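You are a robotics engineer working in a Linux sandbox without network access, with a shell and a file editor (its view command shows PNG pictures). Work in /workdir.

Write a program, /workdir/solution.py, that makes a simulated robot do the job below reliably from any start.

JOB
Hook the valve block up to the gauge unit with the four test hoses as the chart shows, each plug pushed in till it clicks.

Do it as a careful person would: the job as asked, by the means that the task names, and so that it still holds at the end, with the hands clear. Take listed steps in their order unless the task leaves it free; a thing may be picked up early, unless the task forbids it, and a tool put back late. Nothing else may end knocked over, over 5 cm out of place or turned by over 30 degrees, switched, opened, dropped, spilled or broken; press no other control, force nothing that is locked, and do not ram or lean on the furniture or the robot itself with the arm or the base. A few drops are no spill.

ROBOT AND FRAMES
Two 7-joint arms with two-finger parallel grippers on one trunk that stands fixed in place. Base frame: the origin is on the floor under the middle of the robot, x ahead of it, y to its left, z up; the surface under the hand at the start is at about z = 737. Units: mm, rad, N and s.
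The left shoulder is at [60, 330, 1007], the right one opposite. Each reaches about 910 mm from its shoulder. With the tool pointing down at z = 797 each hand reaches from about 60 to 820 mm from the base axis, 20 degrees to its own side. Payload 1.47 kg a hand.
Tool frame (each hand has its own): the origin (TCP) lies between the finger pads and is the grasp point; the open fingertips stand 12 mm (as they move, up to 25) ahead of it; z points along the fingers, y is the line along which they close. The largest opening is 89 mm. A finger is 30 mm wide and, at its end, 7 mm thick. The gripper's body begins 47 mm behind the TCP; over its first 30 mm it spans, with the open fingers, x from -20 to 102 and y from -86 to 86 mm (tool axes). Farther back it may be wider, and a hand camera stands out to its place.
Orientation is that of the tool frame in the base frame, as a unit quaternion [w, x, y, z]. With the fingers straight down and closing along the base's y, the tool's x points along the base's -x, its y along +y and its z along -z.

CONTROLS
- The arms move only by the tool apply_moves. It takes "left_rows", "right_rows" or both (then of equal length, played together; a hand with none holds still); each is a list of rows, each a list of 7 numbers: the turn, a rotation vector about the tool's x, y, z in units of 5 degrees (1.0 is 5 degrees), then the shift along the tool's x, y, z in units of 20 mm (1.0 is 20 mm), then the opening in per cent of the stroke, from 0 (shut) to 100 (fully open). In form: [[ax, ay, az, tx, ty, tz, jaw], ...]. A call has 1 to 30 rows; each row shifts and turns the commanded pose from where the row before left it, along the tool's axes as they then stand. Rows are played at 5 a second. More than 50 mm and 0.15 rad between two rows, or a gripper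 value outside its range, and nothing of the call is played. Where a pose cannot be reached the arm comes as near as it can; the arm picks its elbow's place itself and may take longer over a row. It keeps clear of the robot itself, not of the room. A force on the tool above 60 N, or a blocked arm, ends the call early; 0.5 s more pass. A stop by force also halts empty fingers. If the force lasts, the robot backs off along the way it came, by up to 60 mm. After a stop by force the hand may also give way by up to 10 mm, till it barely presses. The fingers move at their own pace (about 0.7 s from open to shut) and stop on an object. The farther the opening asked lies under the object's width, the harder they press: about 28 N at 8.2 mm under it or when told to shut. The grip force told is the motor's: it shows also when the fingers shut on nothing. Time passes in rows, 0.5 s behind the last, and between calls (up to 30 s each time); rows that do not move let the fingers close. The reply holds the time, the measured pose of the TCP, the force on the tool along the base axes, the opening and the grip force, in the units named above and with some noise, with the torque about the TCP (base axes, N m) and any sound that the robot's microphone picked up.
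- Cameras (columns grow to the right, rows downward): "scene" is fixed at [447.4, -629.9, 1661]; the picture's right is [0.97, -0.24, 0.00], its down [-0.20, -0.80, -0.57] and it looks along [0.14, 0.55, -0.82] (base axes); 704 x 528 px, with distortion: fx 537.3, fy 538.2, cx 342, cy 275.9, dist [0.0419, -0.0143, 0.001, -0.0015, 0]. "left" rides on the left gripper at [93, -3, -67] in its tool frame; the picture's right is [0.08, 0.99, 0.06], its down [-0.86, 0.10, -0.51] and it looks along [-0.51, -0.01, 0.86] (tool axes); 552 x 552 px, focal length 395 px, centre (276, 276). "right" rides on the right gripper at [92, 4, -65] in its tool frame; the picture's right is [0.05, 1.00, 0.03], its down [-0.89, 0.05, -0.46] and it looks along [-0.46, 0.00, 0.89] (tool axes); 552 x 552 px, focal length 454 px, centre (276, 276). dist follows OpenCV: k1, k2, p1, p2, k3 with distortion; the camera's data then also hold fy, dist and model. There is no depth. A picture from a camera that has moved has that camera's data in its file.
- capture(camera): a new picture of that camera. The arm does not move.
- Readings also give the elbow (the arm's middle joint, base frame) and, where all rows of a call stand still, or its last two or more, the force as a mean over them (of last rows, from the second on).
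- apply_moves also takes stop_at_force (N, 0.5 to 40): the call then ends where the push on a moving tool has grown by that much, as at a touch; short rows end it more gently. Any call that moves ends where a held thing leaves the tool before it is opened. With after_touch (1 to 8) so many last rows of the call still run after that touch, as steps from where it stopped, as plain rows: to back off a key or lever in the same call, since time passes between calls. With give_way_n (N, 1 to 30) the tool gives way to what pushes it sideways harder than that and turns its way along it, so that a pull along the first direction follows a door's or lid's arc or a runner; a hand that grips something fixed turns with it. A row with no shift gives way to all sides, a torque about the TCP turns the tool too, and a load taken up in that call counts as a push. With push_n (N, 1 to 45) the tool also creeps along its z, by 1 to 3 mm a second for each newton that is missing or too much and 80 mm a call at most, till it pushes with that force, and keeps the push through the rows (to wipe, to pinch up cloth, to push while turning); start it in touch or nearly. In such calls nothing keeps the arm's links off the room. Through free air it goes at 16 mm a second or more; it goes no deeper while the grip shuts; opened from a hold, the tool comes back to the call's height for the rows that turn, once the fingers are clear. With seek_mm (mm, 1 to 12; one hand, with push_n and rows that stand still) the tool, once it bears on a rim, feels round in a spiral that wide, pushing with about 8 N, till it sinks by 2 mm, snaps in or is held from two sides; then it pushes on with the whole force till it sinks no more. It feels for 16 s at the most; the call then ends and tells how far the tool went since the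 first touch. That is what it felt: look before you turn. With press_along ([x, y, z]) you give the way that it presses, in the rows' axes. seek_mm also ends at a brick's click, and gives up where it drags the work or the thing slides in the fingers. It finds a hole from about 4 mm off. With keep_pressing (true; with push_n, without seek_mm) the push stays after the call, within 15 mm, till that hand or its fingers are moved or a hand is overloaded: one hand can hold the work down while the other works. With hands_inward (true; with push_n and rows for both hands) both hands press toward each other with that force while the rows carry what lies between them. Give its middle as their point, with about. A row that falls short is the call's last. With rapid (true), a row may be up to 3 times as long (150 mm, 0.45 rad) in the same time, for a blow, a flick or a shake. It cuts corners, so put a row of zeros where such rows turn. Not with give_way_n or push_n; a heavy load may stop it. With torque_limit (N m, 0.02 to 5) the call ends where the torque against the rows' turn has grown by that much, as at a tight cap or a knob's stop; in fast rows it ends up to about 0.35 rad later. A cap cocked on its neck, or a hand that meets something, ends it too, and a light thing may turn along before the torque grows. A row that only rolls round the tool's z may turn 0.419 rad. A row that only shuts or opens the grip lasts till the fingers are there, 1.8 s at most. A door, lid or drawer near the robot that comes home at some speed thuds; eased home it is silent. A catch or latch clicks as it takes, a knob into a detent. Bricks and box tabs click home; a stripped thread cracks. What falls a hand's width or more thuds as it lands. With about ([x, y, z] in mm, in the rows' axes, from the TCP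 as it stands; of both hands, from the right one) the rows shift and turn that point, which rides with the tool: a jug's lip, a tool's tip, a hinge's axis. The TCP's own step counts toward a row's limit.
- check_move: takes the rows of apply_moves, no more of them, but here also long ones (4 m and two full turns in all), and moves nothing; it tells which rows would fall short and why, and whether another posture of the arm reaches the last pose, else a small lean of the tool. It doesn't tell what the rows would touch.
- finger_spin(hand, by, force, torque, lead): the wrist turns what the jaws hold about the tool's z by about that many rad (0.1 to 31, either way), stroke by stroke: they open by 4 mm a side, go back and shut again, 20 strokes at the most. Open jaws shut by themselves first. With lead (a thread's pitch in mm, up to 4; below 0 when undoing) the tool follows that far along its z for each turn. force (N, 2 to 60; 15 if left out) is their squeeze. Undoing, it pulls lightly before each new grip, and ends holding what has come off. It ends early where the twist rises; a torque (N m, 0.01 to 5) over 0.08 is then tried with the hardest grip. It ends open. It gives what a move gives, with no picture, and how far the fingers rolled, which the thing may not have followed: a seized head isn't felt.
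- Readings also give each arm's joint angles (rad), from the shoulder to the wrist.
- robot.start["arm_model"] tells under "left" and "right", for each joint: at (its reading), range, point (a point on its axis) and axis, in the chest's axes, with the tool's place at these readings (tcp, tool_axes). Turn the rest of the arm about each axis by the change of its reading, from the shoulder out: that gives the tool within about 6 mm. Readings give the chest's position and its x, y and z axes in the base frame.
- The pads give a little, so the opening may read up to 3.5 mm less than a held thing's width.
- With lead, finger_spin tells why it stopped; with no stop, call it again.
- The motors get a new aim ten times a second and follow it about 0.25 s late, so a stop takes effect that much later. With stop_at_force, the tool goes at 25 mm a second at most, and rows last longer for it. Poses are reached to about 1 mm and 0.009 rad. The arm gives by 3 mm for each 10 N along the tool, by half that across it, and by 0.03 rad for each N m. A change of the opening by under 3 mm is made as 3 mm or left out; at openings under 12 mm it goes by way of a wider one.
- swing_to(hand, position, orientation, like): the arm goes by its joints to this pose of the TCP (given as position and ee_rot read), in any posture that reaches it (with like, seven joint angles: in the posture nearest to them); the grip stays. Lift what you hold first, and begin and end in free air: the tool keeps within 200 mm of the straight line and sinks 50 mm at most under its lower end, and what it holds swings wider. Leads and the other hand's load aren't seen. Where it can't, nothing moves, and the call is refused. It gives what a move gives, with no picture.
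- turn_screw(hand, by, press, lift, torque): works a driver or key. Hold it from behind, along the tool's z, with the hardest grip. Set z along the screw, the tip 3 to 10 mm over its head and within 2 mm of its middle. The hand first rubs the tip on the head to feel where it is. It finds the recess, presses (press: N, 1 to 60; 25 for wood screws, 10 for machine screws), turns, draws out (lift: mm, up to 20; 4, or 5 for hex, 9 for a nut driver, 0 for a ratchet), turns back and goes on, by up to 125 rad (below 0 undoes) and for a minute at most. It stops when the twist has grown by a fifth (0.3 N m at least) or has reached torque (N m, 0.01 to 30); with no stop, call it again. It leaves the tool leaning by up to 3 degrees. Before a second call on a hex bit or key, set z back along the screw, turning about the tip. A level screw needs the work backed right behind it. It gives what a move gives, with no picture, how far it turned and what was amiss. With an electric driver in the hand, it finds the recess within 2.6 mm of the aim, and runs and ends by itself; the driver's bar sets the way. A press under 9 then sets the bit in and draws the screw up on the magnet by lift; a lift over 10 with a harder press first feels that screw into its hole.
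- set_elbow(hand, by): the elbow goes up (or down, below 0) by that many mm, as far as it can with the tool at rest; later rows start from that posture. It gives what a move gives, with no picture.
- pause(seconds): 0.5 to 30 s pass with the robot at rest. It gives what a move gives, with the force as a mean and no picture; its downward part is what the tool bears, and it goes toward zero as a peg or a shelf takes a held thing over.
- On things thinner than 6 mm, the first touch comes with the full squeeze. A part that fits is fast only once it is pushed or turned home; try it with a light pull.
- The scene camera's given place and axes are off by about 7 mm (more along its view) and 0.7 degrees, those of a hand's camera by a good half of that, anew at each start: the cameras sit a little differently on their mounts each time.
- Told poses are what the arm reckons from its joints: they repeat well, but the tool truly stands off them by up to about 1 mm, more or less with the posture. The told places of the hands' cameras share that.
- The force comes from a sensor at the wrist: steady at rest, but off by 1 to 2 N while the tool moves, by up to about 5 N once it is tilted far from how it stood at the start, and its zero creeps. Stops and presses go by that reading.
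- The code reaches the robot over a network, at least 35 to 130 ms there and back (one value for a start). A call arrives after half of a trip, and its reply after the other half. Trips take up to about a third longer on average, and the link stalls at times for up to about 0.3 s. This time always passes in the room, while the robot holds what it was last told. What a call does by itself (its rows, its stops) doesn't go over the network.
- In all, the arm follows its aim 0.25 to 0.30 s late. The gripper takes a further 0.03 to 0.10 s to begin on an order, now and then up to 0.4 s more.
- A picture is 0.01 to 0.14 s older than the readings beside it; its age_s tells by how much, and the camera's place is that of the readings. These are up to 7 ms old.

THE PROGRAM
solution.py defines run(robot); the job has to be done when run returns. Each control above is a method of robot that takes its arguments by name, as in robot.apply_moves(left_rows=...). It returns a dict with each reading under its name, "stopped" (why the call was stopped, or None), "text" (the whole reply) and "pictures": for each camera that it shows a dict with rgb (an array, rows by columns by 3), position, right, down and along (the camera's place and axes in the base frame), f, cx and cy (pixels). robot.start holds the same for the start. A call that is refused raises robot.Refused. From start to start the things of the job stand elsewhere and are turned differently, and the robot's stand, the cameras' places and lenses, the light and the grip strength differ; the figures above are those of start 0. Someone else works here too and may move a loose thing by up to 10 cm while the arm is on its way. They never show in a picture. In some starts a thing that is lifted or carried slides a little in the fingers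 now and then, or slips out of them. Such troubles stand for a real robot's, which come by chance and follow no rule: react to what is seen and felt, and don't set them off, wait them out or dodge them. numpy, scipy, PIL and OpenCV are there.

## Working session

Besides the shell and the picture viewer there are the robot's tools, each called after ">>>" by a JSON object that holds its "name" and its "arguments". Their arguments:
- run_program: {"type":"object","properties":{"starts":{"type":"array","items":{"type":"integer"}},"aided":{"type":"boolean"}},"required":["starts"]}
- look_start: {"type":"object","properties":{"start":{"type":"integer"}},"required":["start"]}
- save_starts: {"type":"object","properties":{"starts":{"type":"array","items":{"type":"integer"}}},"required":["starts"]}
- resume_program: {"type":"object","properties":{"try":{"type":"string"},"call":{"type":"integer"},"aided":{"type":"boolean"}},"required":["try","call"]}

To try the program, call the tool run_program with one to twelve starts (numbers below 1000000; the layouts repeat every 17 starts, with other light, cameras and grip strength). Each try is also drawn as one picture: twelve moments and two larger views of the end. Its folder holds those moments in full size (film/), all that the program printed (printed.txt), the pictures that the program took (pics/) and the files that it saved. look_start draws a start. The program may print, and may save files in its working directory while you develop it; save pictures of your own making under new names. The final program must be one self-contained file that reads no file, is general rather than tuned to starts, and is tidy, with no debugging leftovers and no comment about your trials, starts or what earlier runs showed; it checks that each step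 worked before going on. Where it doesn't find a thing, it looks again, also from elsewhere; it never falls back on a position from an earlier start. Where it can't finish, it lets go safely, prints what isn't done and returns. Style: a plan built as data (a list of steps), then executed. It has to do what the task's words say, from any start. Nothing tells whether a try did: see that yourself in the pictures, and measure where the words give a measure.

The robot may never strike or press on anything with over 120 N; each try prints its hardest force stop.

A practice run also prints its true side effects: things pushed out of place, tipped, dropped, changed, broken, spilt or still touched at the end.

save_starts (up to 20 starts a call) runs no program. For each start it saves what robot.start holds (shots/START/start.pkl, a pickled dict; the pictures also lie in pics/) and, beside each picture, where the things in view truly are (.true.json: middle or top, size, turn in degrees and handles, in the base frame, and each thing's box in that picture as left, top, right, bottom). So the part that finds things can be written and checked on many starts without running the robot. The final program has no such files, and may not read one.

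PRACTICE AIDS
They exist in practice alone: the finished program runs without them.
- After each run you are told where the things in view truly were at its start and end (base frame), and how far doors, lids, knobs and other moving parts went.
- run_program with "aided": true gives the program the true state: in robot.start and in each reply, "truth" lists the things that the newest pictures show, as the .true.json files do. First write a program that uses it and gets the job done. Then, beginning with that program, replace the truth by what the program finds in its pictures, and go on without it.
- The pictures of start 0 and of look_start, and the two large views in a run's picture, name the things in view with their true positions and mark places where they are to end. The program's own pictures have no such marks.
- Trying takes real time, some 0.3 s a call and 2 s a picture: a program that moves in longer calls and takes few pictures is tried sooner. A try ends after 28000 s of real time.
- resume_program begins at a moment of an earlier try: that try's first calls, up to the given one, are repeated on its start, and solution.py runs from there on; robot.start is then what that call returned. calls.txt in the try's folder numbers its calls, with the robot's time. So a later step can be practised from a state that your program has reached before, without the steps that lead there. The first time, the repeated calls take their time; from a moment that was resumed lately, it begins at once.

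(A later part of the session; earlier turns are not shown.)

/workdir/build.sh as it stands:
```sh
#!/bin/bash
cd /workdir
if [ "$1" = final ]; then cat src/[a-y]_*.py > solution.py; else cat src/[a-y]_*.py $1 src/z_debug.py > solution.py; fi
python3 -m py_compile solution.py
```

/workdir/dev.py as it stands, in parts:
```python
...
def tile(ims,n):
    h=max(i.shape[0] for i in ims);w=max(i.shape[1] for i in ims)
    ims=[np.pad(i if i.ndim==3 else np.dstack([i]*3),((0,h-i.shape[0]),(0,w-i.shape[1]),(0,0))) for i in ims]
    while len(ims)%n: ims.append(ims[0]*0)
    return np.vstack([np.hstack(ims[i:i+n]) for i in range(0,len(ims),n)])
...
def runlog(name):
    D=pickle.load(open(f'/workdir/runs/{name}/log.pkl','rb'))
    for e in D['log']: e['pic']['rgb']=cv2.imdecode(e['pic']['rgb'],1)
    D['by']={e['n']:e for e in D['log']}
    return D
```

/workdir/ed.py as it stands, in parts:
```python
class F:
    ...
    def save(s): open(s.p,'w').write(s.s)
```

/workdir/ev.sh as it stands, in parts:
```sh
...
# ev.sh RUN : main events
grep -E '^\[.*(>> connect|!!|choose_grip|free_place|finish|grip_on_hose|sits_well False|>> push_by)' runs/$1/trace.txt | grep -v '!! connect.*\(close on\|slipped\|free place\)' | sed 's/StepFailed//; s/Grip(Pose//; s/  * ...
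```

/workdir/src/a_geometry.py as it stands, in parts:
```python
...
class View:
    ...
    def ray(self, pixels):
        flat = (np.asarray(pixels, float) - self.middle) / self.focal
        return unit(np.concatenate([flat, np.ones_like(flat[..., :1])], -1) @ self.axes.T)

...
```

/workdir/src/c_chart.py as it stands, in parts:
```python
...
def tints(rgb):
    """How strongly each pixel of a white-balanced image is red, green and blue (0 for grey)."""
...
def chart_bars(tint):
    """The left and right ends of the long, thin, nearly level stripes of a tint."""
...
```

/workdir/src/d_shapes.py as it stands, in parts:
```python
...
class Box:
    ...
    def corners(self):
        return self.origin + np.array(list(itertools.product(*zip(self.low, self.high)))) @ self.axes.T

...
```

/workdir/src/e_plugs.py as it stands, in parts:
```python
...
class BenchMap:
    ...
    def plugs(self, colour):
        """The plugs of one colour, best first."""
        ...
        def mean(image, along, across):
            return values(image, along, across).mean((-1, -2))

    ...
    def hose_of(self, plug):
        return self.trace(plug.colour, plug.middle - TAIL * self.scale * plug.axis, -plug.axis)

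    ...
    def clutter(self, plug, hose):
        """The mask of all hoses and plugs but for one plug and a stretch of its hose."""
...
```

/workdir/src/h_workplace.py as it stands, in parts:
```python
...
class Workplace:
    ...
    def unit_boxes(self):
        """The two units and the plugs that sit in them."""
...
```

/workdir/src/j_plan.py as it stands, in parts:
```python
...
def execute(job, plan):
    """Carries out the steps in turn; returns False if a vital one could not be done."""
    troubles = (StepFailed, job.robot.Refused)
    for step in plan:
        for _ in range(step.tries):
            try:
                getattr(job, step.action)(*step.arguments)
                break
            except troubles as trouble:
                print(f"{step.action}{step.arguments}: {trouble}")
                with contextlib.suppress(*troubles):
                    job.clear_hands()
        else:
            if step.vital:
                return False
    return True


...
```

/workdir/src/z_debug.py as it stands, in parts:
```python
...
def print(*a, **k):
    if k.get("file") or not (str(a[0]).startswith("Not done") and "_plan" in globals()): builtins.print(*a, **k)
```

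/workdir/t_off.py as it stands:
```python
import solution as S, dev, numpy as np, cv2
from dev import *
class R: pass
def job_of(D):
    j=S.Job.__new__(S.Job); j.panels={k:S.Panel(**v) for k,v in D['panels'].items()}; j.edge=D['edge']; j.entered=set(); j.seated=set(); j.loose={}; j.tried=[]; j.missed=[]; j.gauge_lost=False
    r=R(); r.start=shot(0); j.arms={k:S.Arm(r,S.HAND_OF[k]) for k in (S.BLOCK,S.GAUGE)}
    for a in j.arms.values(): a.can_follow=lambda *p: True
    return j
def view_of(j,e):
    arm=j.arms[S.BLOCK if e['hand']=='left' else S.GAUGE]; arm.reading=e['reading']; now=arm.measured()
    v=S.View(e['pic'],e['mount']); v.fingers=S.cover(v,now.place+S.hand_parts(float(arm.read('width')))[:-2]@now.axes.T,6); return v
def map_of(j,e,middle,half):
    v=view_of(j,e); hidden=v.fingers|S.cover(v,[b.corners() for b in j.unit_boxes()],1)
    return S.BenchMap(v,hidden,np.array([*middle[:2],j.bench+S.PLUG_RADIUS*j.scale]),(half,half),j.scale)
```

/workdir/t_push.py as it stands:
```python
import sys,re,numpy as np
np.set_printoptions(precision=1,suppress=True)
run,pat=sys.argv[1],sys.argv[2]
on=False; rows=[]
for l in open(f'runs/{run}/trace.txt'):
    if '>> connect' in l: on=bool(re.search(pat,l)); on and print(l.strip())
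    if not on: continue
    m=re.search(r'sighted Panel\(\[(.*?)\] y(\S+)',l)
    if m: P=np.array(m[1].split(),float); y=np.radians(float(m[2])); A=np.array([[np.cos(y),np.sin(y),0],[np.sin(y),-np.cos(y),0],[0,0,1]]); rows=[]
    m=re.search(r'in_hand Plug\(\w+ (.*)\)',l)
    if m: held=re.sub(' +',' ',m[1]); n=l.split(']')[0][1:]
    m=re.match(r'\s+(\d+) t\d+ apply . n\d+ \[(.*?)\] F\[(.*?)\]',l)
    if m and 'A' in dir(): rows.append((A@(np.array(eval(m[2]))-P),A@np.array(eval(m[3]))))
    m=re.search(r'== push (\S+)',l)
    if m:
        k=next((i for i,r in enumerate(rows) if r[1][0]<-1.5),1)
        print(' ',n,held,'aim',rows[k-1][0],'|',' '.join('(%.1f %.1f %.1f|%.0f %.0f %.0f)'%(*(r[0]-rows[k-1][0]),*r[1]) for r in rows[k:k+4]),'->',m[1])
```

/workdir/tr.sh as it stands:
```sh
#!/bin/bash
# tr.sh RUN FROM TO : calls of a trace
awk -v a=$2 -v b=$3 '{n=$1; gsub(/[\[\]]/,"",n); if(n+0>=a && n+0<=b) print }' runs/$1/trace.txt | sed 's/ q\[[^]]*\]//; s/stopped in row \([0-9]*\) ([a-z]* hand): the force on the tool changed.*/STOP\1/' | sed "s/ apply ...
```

```bash
cd /workdir && grep -E '^\[.*(>> draw|!! [dc]|choose_grip|free_place|>> gauge_t|>> free_h)' runs/026_start7/trace.txt | sed 's/StepFailed//; s/Grip(Pose//; s/  */ /g' | cut -c1-110 | awk 'NR<=16 || NR>=28'; for r in 7 9; do for n in $(grep -E '!! (draw_out|connect).*short' runs/026_start$r/trace.txt | sed 's/\].*//; s/\[//'); do echo "-- $r"; ./tr.sh 026_start$r $((n-4)) $n | grep -v '!!' | cut -c1-150; done; done
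```

```text
[40] >> draw_out (# red gauge unit)
[45] == choose_grip ([524.4 315.3 757.3] [84.1 9. 0. ]) w28 b0 DIRECT c0)
[49] >> free_hose (# left)
[51] == free_place Pose([380. 179.2 757.3] [90. 9. 0.])
[53] !! draw_out ('the left hand fell short of its aim (None)')
[58] >> draw_out (# red gauge unit)
[69] == choose_grip ([343.4 -21.3 761.8] [48.4 28. 7. ]) w38 b-16 RELAY c98)
[73] >> free_hose (# left)
[74] == free_place Pose([337.1 159.1 758.8] [55. 28. 0.])
[91] !! draw_out ('its plug has not come into the open')
[93] >> draw_out (# red gauge unit)
[98] == choose_grip ([321.8 142.7 757.5] [55.4 9. 0. ]) w21 b0 DIRECT c8)
[102] >> free_hose (# left)
[104] == free_place Pose([378.3 159.5 757.5] [65. 9. 0.])
[121] !! draw_out ('its plug has not come into the open')
[123] >> draw_out (# white gauge unit)
[346] == choose_grip ([ 542.3 -316.9 757.2] [-49. 9. 0.]) w28 b0 DIRECT c0)
[388] == choose_grip ([ 590.1 -308.6 757.3] [-70.2 9. 0. ]) w28 b0 DIRECT c0)
[437] == choose_grip ([ 608.1 -134.7 758.4] [-257.2 14. 0. ]) w18 b33 RELAY c100)
[442] == free_place Pose([ 456.8 -149. 758.4] [-257.2 14. 0. ])
[443] >> free_hose (# right)
[444] >> gauge_tilted (# left)
[445] !! connect ('the left hand fell short of its aim (None)')
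[457] == choose_grip ([ 567.7 -174.1 757.5] [-84.8 9. 0. ]) w21 b0 DIRECT c8)
[461] !! connect ('the fingers did not close on it')
[469] == choose_grip ([ 563.2 -175.9 757.5] [-89.9 9. 0. ]) w21 b0 DIRECT c8)
[476] == free_place Pose([ 477.5 -188.3 757.5] [-90. 9. 0.])
[490] == choose_grip ([ 484.5 -180.5 757.3] [-90.5 9. 0. ]) w28 b0 DIRECT c0)
-- 7
  49 t71 l n2 [523.0 315.9 779.3] F[-0.4 -0.3 -0.3] w14.7 e1241
[49] == take Plug(red [-3.  -0.  22.4] ax[-99.  -0.  16.] s0.00)
[49] >> free_hose (# left)
  50 t90 l n30 [269.0 -52.4 798.7] F[0.3 0.1 0.0] w14.7 e1213
  51 t91 l n22 [254.7 -74.1 800.4] F[-0.3 -0.1 -0.4] w14.7 e1073 left hand out of reach approached as far as the arm can: row 2 (row 2: joint 1 at its
[51] == free_place Pose([380.  179.2 757.3] [90.  9.  0.])
[51] >> lay_down (# left Pose([380.  179.2 757.3] [90.  9.  0.]) Grip(Pose([524.4 315.3 757.3] [84.1  9.   0. ]) w28 b0 DIRECT c0))
  52 t97 l n7 [335.0 -43.8 801.3] F[0.0 -0.1 -0.3] w14.7 e1072
  53 t98 l n2 [335.0 -44.0 801.3] F[0.0 0.0 -0.2] w14.7 e1072
-- 7
  441 t767 r n3 [608.7 -134.9 760.3] F[-0.5 0.2 -0.2] w4.0 e1208
  442 t768 r n3 [608.1 -134.9 780.3] F[-0.2 -0.1 -0.9] w4.0 e1217
[442] == take Plug(red [40.4  0.  13.3] ax[ 97.   0. -23.] s0.00)
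[442] == free_place Pose([ 456.8 -149.   758.4] [-257.2   14.     0. ])
[442] >> lay_down (# right Pose([ 456.8 -149.   758.4] [-257.2   14.     0. ]) Grip(Pose([ 608.1 -134.7  758.4] [-257.2   14.     0. ]) w18 b33 RELAY 
  443 t772 r n9 [551.1 -141.1 786.9] F[0.3 -0.4 -0.6] w4.0 e1250 STOP5
[443] >> free_hose (# right)
  444 t774 r n30 [546.9 -143.1 789.2] F[1.5 -0.4 -0.5] w4.0 e1254 STOP2
[444] >> gauge_tilted (# left)
[444] == gauge_tilted <contextlib._GeneratorContextManager object at 0x7f51f1f638a0>
  445 t777 l n18 [582.7 -103.3 955.6] F[-0.3 0.0 0.0] w0.0 e1241 left hand out of reach approached as far as the arm can: row 13 (row 13: the arm woul
-- 9
  288 t451 r n3 [614.2 -152.3 766.9] F[-2.1 -0.4 1.4] w3.6 e1229
  289 t452 r n3 [614.2 -152.4 786.8] F[-2.2 -0.2 1.1] w3.6 e1237
[289] == take Plug(blue [-39.5   0.   40.1] ax[-93.   0.  38.] s0.00)
[289] == free_place Pose([337.8 -78.1 766.2] [-300.   22.    0.])
[289] >> lay_down (# right Pose([337.8 -78.1 766.2] [-300.   22.    0.]) Grip(Pose([ 614.7 -152.6  766.2] [-300.   22.    0.]) w22 b139 RELAY c141))
  290 t456 r n16 [571.0 -141.7 793.5] F[-0.8 -0.4 0.7] w3.6 e1257 STOP4
[290] >> free_hose (# right)
  291 t458 r n30 [567.7 -144.6 795.0] F[-0.1 -0.3 1.0] w3.6 e1261 STOP2
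[291] >> gauge_tilted (# left)
[291] == gauge_tilted <contextlib._GeneratorContextManager object at 0x7f7901b638a0>
  292 t461 l n19 [590.0 -124.3 967.6] F[0.2 0.4 -0.4] w0.0 e1242 left hand out of reach approached as far as the arm can: row 13 (row 13: the arm woul
```

```bash
cd /workdir && for r in 31 0 13; do echo "-- $r"; for n in $(grep -E '>> gauge_tilted' runs/026_start$r/trace.txt | sed 's/\].*//; s/\[//'); do ./tr.sh 026_start$r $((n-1)) $((n+5)) | grep -v '^\[' | cut -c1-120; echo; done; grep 'sighted' runs/026_start$r/trace.txt | tail -1; grep calibrate runs/026_start$r/trace.txt | tail -1 | cut -c1-70; done
```

```text
-- 31
  49 t66 l n2 [646.3 140.1 777.7] F[0.1 -0.8 -0.6] w17.6 e1156
  50 t77 l n30 [435.1 14.2 792.2] F[3.1 -2.5 -1.2] w17.6 e1239 STOP18
  51 t82 r n21 [643.8 -177.7 861.8] F[0.2 0.3 0.2] w0.0 e1218
  52 t87 r n19 [686.5 -179.7 886.1] F[-10.9 2.1 -3.2] w0.0 e1216
  53 t93 l n30 [322.0 -50.5 798.7] F[1.0 -0.7 -0.4] w17.6 e1257 STOP10
  54 t99 r n28 [640.5 -173.7 858.9] F[0.3 0.2 0.0] w0.0 e1217
  55 t101 r n3 [600.1 -170.1 859.2] F[0.3 0.3 0.1] w0.0 e1250

  58 t109 l n6 [329.2 -43.5 826.0] F[3.5 -2.3 -1.2] w17.6 e1270 STOP3
  59 t110 l n26 [321.3 -53.3 825.1] F[4.5 -2.7 -1.3] w17.6 e1269 STOP2
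  60 t115 r n21 [640.4 -174.4 858.3] F[0.3 0.4 0.0] w0.0 e1226
  61 t116 r n2 [643.5 -177.4 862.3] F[0.2 0.3 -0.2] w0.0 e1226
  62 t121 r n19 [686.7 -181.8 888.6] F[-10.2 0.4 -0.7] w0.0 e1223
  63 t124 l n26 [276.4 -78.8 814.3] F[0.2 0.0 -0.9] w17.6 e1266 STOP6
  64 t130 r n28 [640.9 -171.5 863.3] F[0.3 0.4 0.1] w0.0 e1226

  102 t194 l n2 [342.6 3.9 779.5] F[0.0 -0.1 -0.3] w15.1 e1273
  103 t198 l n29 [295.1 -49.0 793.1] F[3.4 -2.0 -0.3] w15.1 e1273 STOP6
  104 t202 r n21 [661.7 -169.8 863.3] F[0.2 0.3 0.2] w0.0 e1223
  105 t207 r n19 [702.4 -180.3 886.9] F[-7.3 -0.8 -4.4] w0.0 e1221
  106 t221 l n25 [300.1 151.7 802.9] F[0.2 -0.2 -0.2] w14.8 e1304
  107 t228 r n28 [662.6 -167.7 862.4] F[0.3 0.0 0.1] w0.0 e1220
  108 t229 r n2 [624.1 -158.5 862.0] F[0.2 0.5 -0.2] w0.0 e1235

[419] == sighted Panel([ 731.8 -185.   777.3] y-6.6 s1.068)
[28] == calibrate (Panel([ 694.4 -181.3  779.2] y-6.3 s1.068) [-0.1  0
-- 0
  46 t74 l n3 [628.8 134.4 782.5] F[0.2 -0.3 -1.0] w17.1 e1200
  47 t81 l n30 [502.5 55.5 792.3] F[1.5 -1.3 -0.9] w17.1 e1252 STOP11
  48 t86 r n22 [664.1 -256.9 862.6] F[-0.1 -0.1 0.2] w0.0 e1225
  49 t91 r n19 [706.4 -248.7 887.3] F[-8.0 -0.9 -1.8] w0.0 e1218
  50 t108 l n30 [262.1 12.3 807.3] F[0.3 -0.8 -0.6] w17.1 e1300
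  51 t115 l n10 [298.1 150.7 807.2] F[0.3 -0.7 -0.9] w17.1 e1301
  52 t121 r n28 [663.3 -256.2 861.8] F[0.4 -0.3 0.1] w0.0 e1223

[442] == sighted Panel([ 713.4 -242.1  781.6] y11.0 s1.057)
[28] == calibrate (Panel([ 712.1 -242.8  782.1] y11.3 s1.057) [ 0.3  0
-- 13
  49 t73 l n2 [596.7 108.7 788.9] F[0.0 0.2 0.0] w12.9 e1194
  50 t85 l n30 [357.2 -34.1 804.7] F[3.8 -3.0 -0.5] w13.3 e1262 STOP20
  51 t90 r n21 [647.4 -173.0 852.9] F[0.1 0.0 -0.2] w0.0 e1215
  52 t95 r n19 [690.3 -171.5 879.4] F[-6.3 -0.7 -2.7] w0.0 e1217
  53 t111 l n28 [298.5 153.6 813.3] F[-0.1 -0.4 0.0] w13.3 e1299
  54 t117 r n28 [645.0 -172.5 853.8] F[0.0 -0.1 -0.2] w0.0 e1210
  55 t119 r n3 [605.3 -173.3 853.3] F[-0.1 -0.1 -0.4] w0.0 e1222

[444] == sighted Panel([ 699.4 -173.   779.5] y1.2 s0.933)
[28] == calibrate (Panel([ 698.2 -172.8  781. ] y1.2 s0.933) [ 0.4  0.
```

```bash
cd /workdir && ./build.sh final; cat src/c_chart.py | sed -n 12,60p; cat > t_chartpos.py <<'E'
from t_off import *
import glob,os
for i in range(17):
    runs=[r for r in sorted(glob.glob(f'runs/*_start{i}')) if int(r[5:8])>=13 and os.path.exists(r+'/log.pkl')]
    D=runlog(runs[-1][5:]); j=job_of(D); obs=[]
    for e in D['log'][:13]:
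        rgb=e['pic']['rgb'].astype(np.float32)/255
        bars=S.chart_bars(S.tints(rgb)['red'])
        for b in bars:
            b=np.array(b,float); d=ray(e['pic'],b.mean(0)); o=np.array(e['pic']['position'])
            if (o+d*(850-o[0])/d[0])[2]>j.bench+150 and d[0]>0.3:
                n=np.cross(ray(e['pic'],b[0]),ray(e['pic'],b[1])); obs.append((n/np.linalg.norm(n),o))
    g=j.panels[S.GAUGE]; y=g.middle[1]
    if len(obs)>1:
        A=np.array([n[[0,2]] for n,o in obs]); b=np.array([n@o-n[1]*y for n,o in obs]); x=np.linalg.lstsq(A,b,rcond=None)[0]
        print(i,len(obs),x.round(),'res',np.abs(A@x-b).max().round(1),'gauge back',S.unit_boxes(g)[0].corners()[:,0].max().round())
    else: print(i,len(obs))
E
python3 t_chartpos.py
```

```text
def chart_bars(tint):
    """The left and right ends of the long, thin, nearly level stripes of a tint."""
    count, labels, stats, _ = cv2.connectedComponentsWithStats((tint > 0.25).astype(np.uint8))
    bars = []
    for number in range(1, count):
        width, area = stats[number, cv2.CC_STAT_WIDTH], stats[number, cv2.CC_STAT_AREA]
        if width > 120 and 0.03 < area / width ** 2 < 0.12:
            rows, columns = np.nonzero(labels == number)
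            line = np.polyfit(columns, rows, 1)
            bars.append(np.array([[x, np.polyval(line, x)] for x in np.percentile(columns, [0.4, 99.6])]))
    return bars


def glyph(patch):
    """The bright character in the middle of a patch, brought to a common size."""
    low, high = np.percentile(patch, [25, 97])
    ink = np.clip((patch - low) / (high - low + 1e-6), 0, 1)
    labels, count = ndimage.label(ink > 0.5)
    rows, columns = patch.shape
    inner = labels[rows // 5:-rows // 5, columns // 5:-columns // 5]
    if not inner.any():
        return np.zeros(400)
    ys, xs = np.nonzero(labels == 1 + np.argmax(np.bincount(inner.ravel(), minlength=count + 1)[1:]))
    u, v = np.meshgrid(*[np.linspace(-2.1, 2.1, 20)] * 2)
    shape = sample_pixels(ink, np.dstack([xs.mean() + u * xs.std(), ys.mean() + v * ys.std()]))
    shape = cv2.GaussianBlur(shape, (0, 0), 0.8).ravel()
    return (shape - shape.mean()) / (np.linalg.norm(shape - shape.mean()) + 1e-6)


def label_glyphs(view, panel):
    grey = view.rgb.mean(-1)
    return [glyph(-view.sample(panel.patch(panel.label(i), 7.5, 7.0, 0.25), grey)) for i in range(4)]


def find_chart(view):
    """The chart's rows as {colour: (glyph at the valve block, glyph at the gauge unit)}, or None."""
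    image = view.sample(plane_grid(view.origin + 480 * AHEAD - 40 * UP, -LEFT, -UP, 360, 230, 1.0))
    grey = image.mean(-1)
    paper = np.median(image[130:330, 220:500].reshape(-1, 3), axis=0)
    stripes = tints(cv2.GaussianBlur(image / paper.astype(np.float32), (0, 0), 1.0))
    u, v = flat_grid(1.3, 1.3, 0.04)
    reach = np.maximum(np.abs(u), np.abs(v))
    best, chart = 0.25, None
    for bars in itertools.product(*(chart_bars(stripes[colour]) for colour in COLOURS[:3])):
        order = np.argsort([bar[:, 1].mean() for bar in bars])
        for rows in itertools.combinations(range(4), 3):
            ends = np.array([[side, row] for row in rows for side in (0.0, 1.0)])
            warp = cv2.findHomography(ends, np.concatenate([bars[i] for i in order]))[0]
            if warp is None:
0 1
1 2 [1029. 1035.] res 0.0 gauge back 767.0
2 1
3 2 [ 882. 1002.] res 0.0 gauge back 817.0
4 1
5 1
6 1
7 1
8 3 [ 861. 1008.] res 1.2 gauge back 790.0
9 1
10 1
11 3 [ 880. 1018.] res 1.2 gauge back 774.0
12 2 [ 898. 1013.] res 0.0 gauge back 805.0
13 1
14 2 [ 888. 1004.] res 0.0 gauge back 800.0
15 2 [ 880. 1004.] res 0.0 gauge back 806.0
16 2 [ 911. 1010.] res 0.0 gauge back 830.0
```

```bash
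cd /workdir && for r in 31 9 15 7; do echo -n "$r: "; grep -E 'sighted Panel\(\[ *[0-9.]+ +-[0-9]{3}|calibrate.*\[ *[0-9.]+ +-[0-9]{3}' runs/026_start$r/trace.txt | sed 's/.*Panel(\[ *//; s/\..*//' | uniq | xargs; done; python3 t_push.py 026_start31 'white gauge'; n=$(grep -n '>> connect (# white gauge' runs/026_start31/trace.txt | sed 's/.*\[//; s/\].*//'); ./tr.sh 026_start31 $((n+17)) $((n+40)) | grep -v '^\[' | cut -c1-125
```

```text
31: 694 728 729 730 731
9: 706 705 707 706
15: 680 681 688
7: 688 687 664
[246] >> connect (# white gauge unit 0)
  271 [-4.9 -1.9 21.4] ax[-99. -0. 14.] s0.80 aim [ -41.9 -117.3   20.8] | (2.9 0.5 -0.9|-2 1 0) (4.1 0.9 -0.5|-8 2 2) (5.4 1.0 -0.4|-10 3 1) (8.4 0.9 -0.1|-7 0 -1) -> 15.79
  263 check every row is in reach
  264 t469 l n16 [792.1 -24.7 957.6] F[0.0 0.9 -0.4] w0.0 e1081
  265 t471 set_e l n0 [792.3 -25.4 958.0] F[0.2 0.8 -0.6] w0.0 e1026
  266 t472 l n3 [792.6 -24.2 922.0] F[0.0 0.5 0.0] w0.0 e1013
  267 t474 l n10 [792.8 -24.6 908.4] F[0.1 0.7 0.3] w0.0 e1016 STOP8
  268 t475 l n3 [792.2 -24.0 908.1] F[8.1 -1.3 21.3] w0.0 e1017
  269 t476 l n1 [792.1 -23.8 907.9] F[9.0 -1.8 26.9] w0.0 e1017
  270 t478 pause l n0 [791.8 -23.8 907.7] F[12.8 -2.5 40.5] w0.0 e1017
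  271 pic right
  272 t480 r n4 [695.8 -59.8 798.2] F[0.2 0.3 0.0] w14.8 e1154 L[791.8 -23.8 907.7][12.5 -2.2 41.6]
  273 t480 r n1 [695.7 -59.9 798.5] F[0.2 0.2 0.0] w14.8 e1155 L[791.8 -23.8 907.7][12.6 -2.5 41.4]
  274 t481 r n1 [698.4 -59.7 798.7] F[0.0 0.4 -0.1] w14.8 e1152 L[791.7 -23.8 907.7][12.6 -2.3 41.5]
  275 t482 r n1 [700.8 -59.7 798.4] F[-0.1 0.3 -0.1] w14.8 e1149 L[791.7 -23.8 907.7][12.1 -2.7 41.2]
  276 t483 r n1 [703.6 -60.5 797.5] F[-2.5 -0.9 0.4] w14.8 e1146 L[791.7 -23.8 907.7][12.5 -2.1 41.6]
  277 t483 r n1 [704.8 -61.1 797.9] F[-8.6 -1.1 1.6] w15.1 e1145 L[791.7 -23.8 907.7][13.1 -2.8 41.4]
  278 t484 r n1 [706.0 -61.3 798.0] F[-10.5 -2.0 1.3] w15.1 e1145 L[791.7 -23.8 907.7][12.9 -2.5 41.3]
  279 t485 r n1 [709.0 -61.6 798.3] F[-7.2 0.6 -1.0] w15.1 e1142 L[791.7 -23.8 907.7][11.9 -2.5 41.6]
  280 t486 r n1 [710.2 -61.6 798.9] F[-11.6 -0.5 2.1] w15.1 e1139 L[791.7 -23.8 907.7][13.3 -2.9 40.7]
  281 t486 r n1 [711.3 -61.9 799.1] F[-16.7 -0.5 3.2] w15.1 e1138 L[791.7 -23.8 907.7][13.2 -2.8 40.9]
  282 t487 r n1 [711.8 -61.8 799.1] F[-20.6 -0.8 2.4] w15.1 e1138 L[791.7 -23.8 907.7][13.0 -2.5 41.2]
  283 t488 r n1 [713.0 -62.1 799.6] F[-22.9 0.4 2.8] w15.1 e1135 L[791.7 -23.8 907.7][13.4 -2.7 40.7]
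  284 t489 r n1 [715.2 -62.2 799.6] F[-23.4 1.7 4.1] w15.1 e1134 L[791.8 -23.8 907.7][11.0 -1.6 41.6]
  285 t489 r n1 [715.6 -62.5 799.5] F[3.2 1.7 -2.1] w14.8 e1135 heard: snap L[791.8 -23.7 907.7][10.9 -2.1 41.7]
  286 t491 r n3 [715.7 -62.3 800.0] F[0.2 0.3 0.0] w27.6 e1136 L[791.8 -23.7 907.7][12.0 -2.6 41.6]
```

```bash
cd /workdir && for r in 13 7; do for n in $(grep -E '!! take.*close on' runs/026_start$r/trace.txt | sed 's/\].*//; s/\[//'); do echo "-- $r"; ./tr.sh 026_start$r $((n-7)) $((n-2)) | grep -v 'check' | sed 's/  */ /g' | cut -c1-130 | tail -6; done; done
```

```text
-- 13
 232 t401 r n5 [524.9 -259.0 960.1] F[-0.1 -0.1 0.1] w88.9 e1295
 233 pic right
[233] == examine (Plug(white [ 539.3 -210.6 747.9] ax[ -0. -100. 0.] s0.92) #233)
[234] == choose_grip Grip(Pose([488.6 16. 766.4] [-90.2 0. 0. ]) w18 b241 RELAY c140)
 235 t405 r n13 [489.1 15.4 788.9] F[0.0 0.2 -0.3] w17.5 e1203
 236 t407 r n11 [489.8 15.9 774.5] F[-0.4 -0.1 1.6] w17.5 e1197 STOP8
-- 13
 245 pic right
[245] == examine (Plug(white [ 538.9 -210.8 747.9] ax[ -0. -100. 0.] s0.91) #245)
[246] == choose_grip Grip(Pose([490.4 45.6 766.4] [-90.2 0. 0. ]) w18 b271 RELAY c148)
 247 t423 r n14 [489.8 45.6 787.0] F[-0.2 0.0 -0.3] w18.2 e1164
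 248 t426 r n11 [490.0 44.7 771.4] F[0.0 -0.2 0.5] w18.2 e1157 STOP9
 249 t427 r n3 [490.0 44.7 771.5] F[0.3 -0.1 0.0] w0.0 e1157
-- 13
 258 pic right
[258] == examine (Plug(white [ 539.1 -210.9 747.9] ax[ -1. -100. -0.] s0.92) #258)
[259] == choose_grip Grip(Pose([490.4 75.6 766.4] [-90.3 0. 0. ]) w18 b301 RELAY c155)
 260 t444 r n15 [489.8 75.3 786.7] F[0.0 -0.3 -0.3] w18.2 e1131
 261 t446 r n11 [490.2 75.4 767.2] F[0.0 0.1 0.2] w18.2 e1118 STOP10
 262 t448 r n3 [490.2 75.4 767.2] F[0.0 0.2 -0.1] w0.0 e1118
-- 7
 455 t797 r n6 [559.1 -210.6 947.7] F[-0.4 0.0 -0.2] w88.4 e1289
 456 pic right
[456] == examine (Plug(red [ 568.3 -181.5 737.9] ax[ 9. -100. -0.] s0.99) #456)
[457] == choose_grip Grip(Pose([ 567.7 -174.1 757.5] [-84.8 9. 0. ]) w21 b0 DIRECT c8)
 458 t801 r n11 [565.1 -173.9 778.6] F[-0.2 -0.1 0.7] w21.6 e1240
 459 t802 r n11 [566.6 -174.3 773.2] F[1.1 -0.9 2.0] w21.6 e1238 STOP6
```

```bash
cd /workdir && python3 -c "
from t_off import *
D=runlog('026_start13'); j=job_of(D); m=map_of(j,D['by'][233],(539,-210),198)
p=m.plugs('white')[0]; c=m.clutter(p,m.hose_of(p))
D7=runlog('026_start7')
save('a',tile([D['by'][231]['pic']['rgb'],D['by'][233]['pic']['rgb'],D7['by'][456]['pic']['rgb']],3))"
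```

```text
(no output)
```

View /workdir/v/a.png

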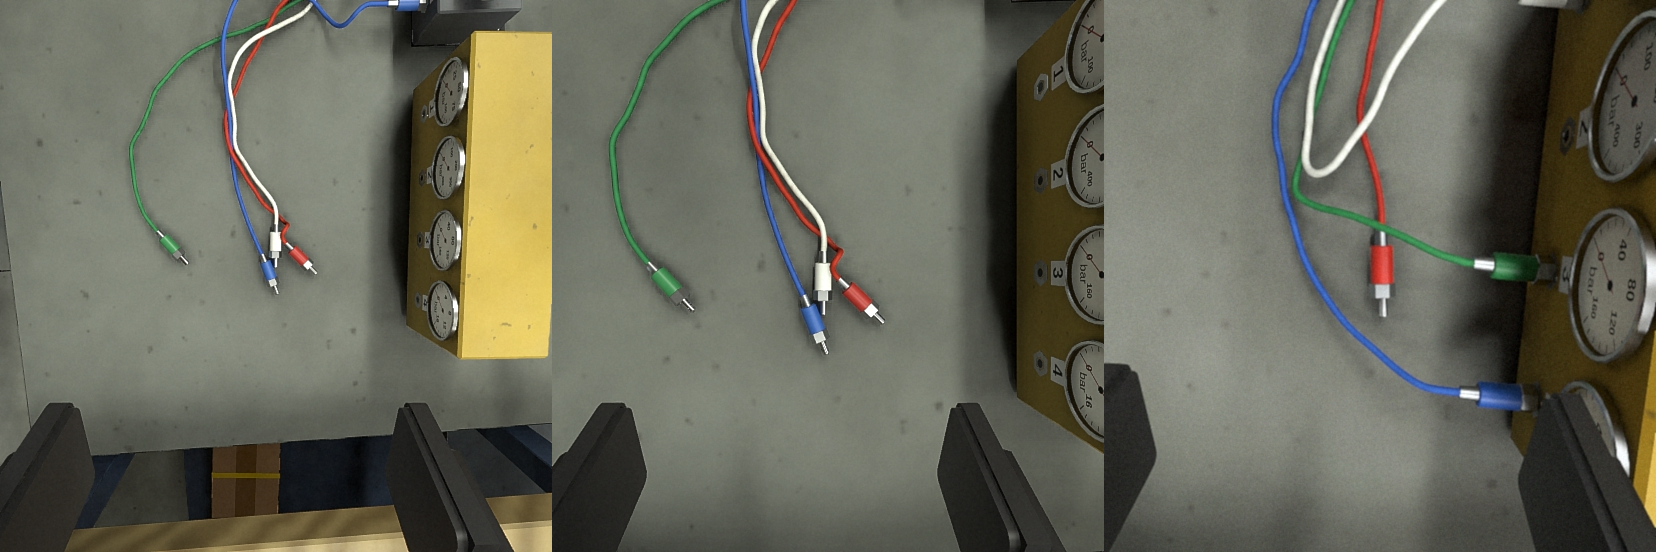

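```bash
cd /workdir && ls && wc -l src/*.py
```

```text
__pycache__
bak
base_exp.py
build.sh
dev.py
e1.py
e2.py
e3.py
e4.py
e5.py
e6.py
e7.py
e8.py
e9.py
ed.py
ev.sh
exp1.py
exp_head.py
pics
runs
shots
showlog.py
solution.py
src
start0
t_brace.py
t_brace2.py
t_brace3.py
t_chart.py
t_chartpos.py
t_elb.py
t_fit.py
t_fk.py
t_hand.py
t_held.py
t_hem.py
t_lab.py
t_off.py
t_ov.py
t_plugs.py
t_ports.py
t_push.py
t_push2.py
t_reach.py
t_roll.py
t_side.py
t_sl.py
t_stats.py
t_stats2.py
t_top.py
t_tr.py
tr.sh
v
x_gauge.py
x_peel.py
x_shove.py
x_white.py
  138 src/a_geometry.py
  187 src/b_ports.py
   85 src/c_chart.py
  123 src/d_shapes.py
  233 src/e_plugs.py
  137 src/f_arm.py
  102 src/g_grips.py
  245 src/h_workplace.py
  416 src/i_job.py
   67 src/j_plan.py
   77 src/z_debug.py
 1810 total
```

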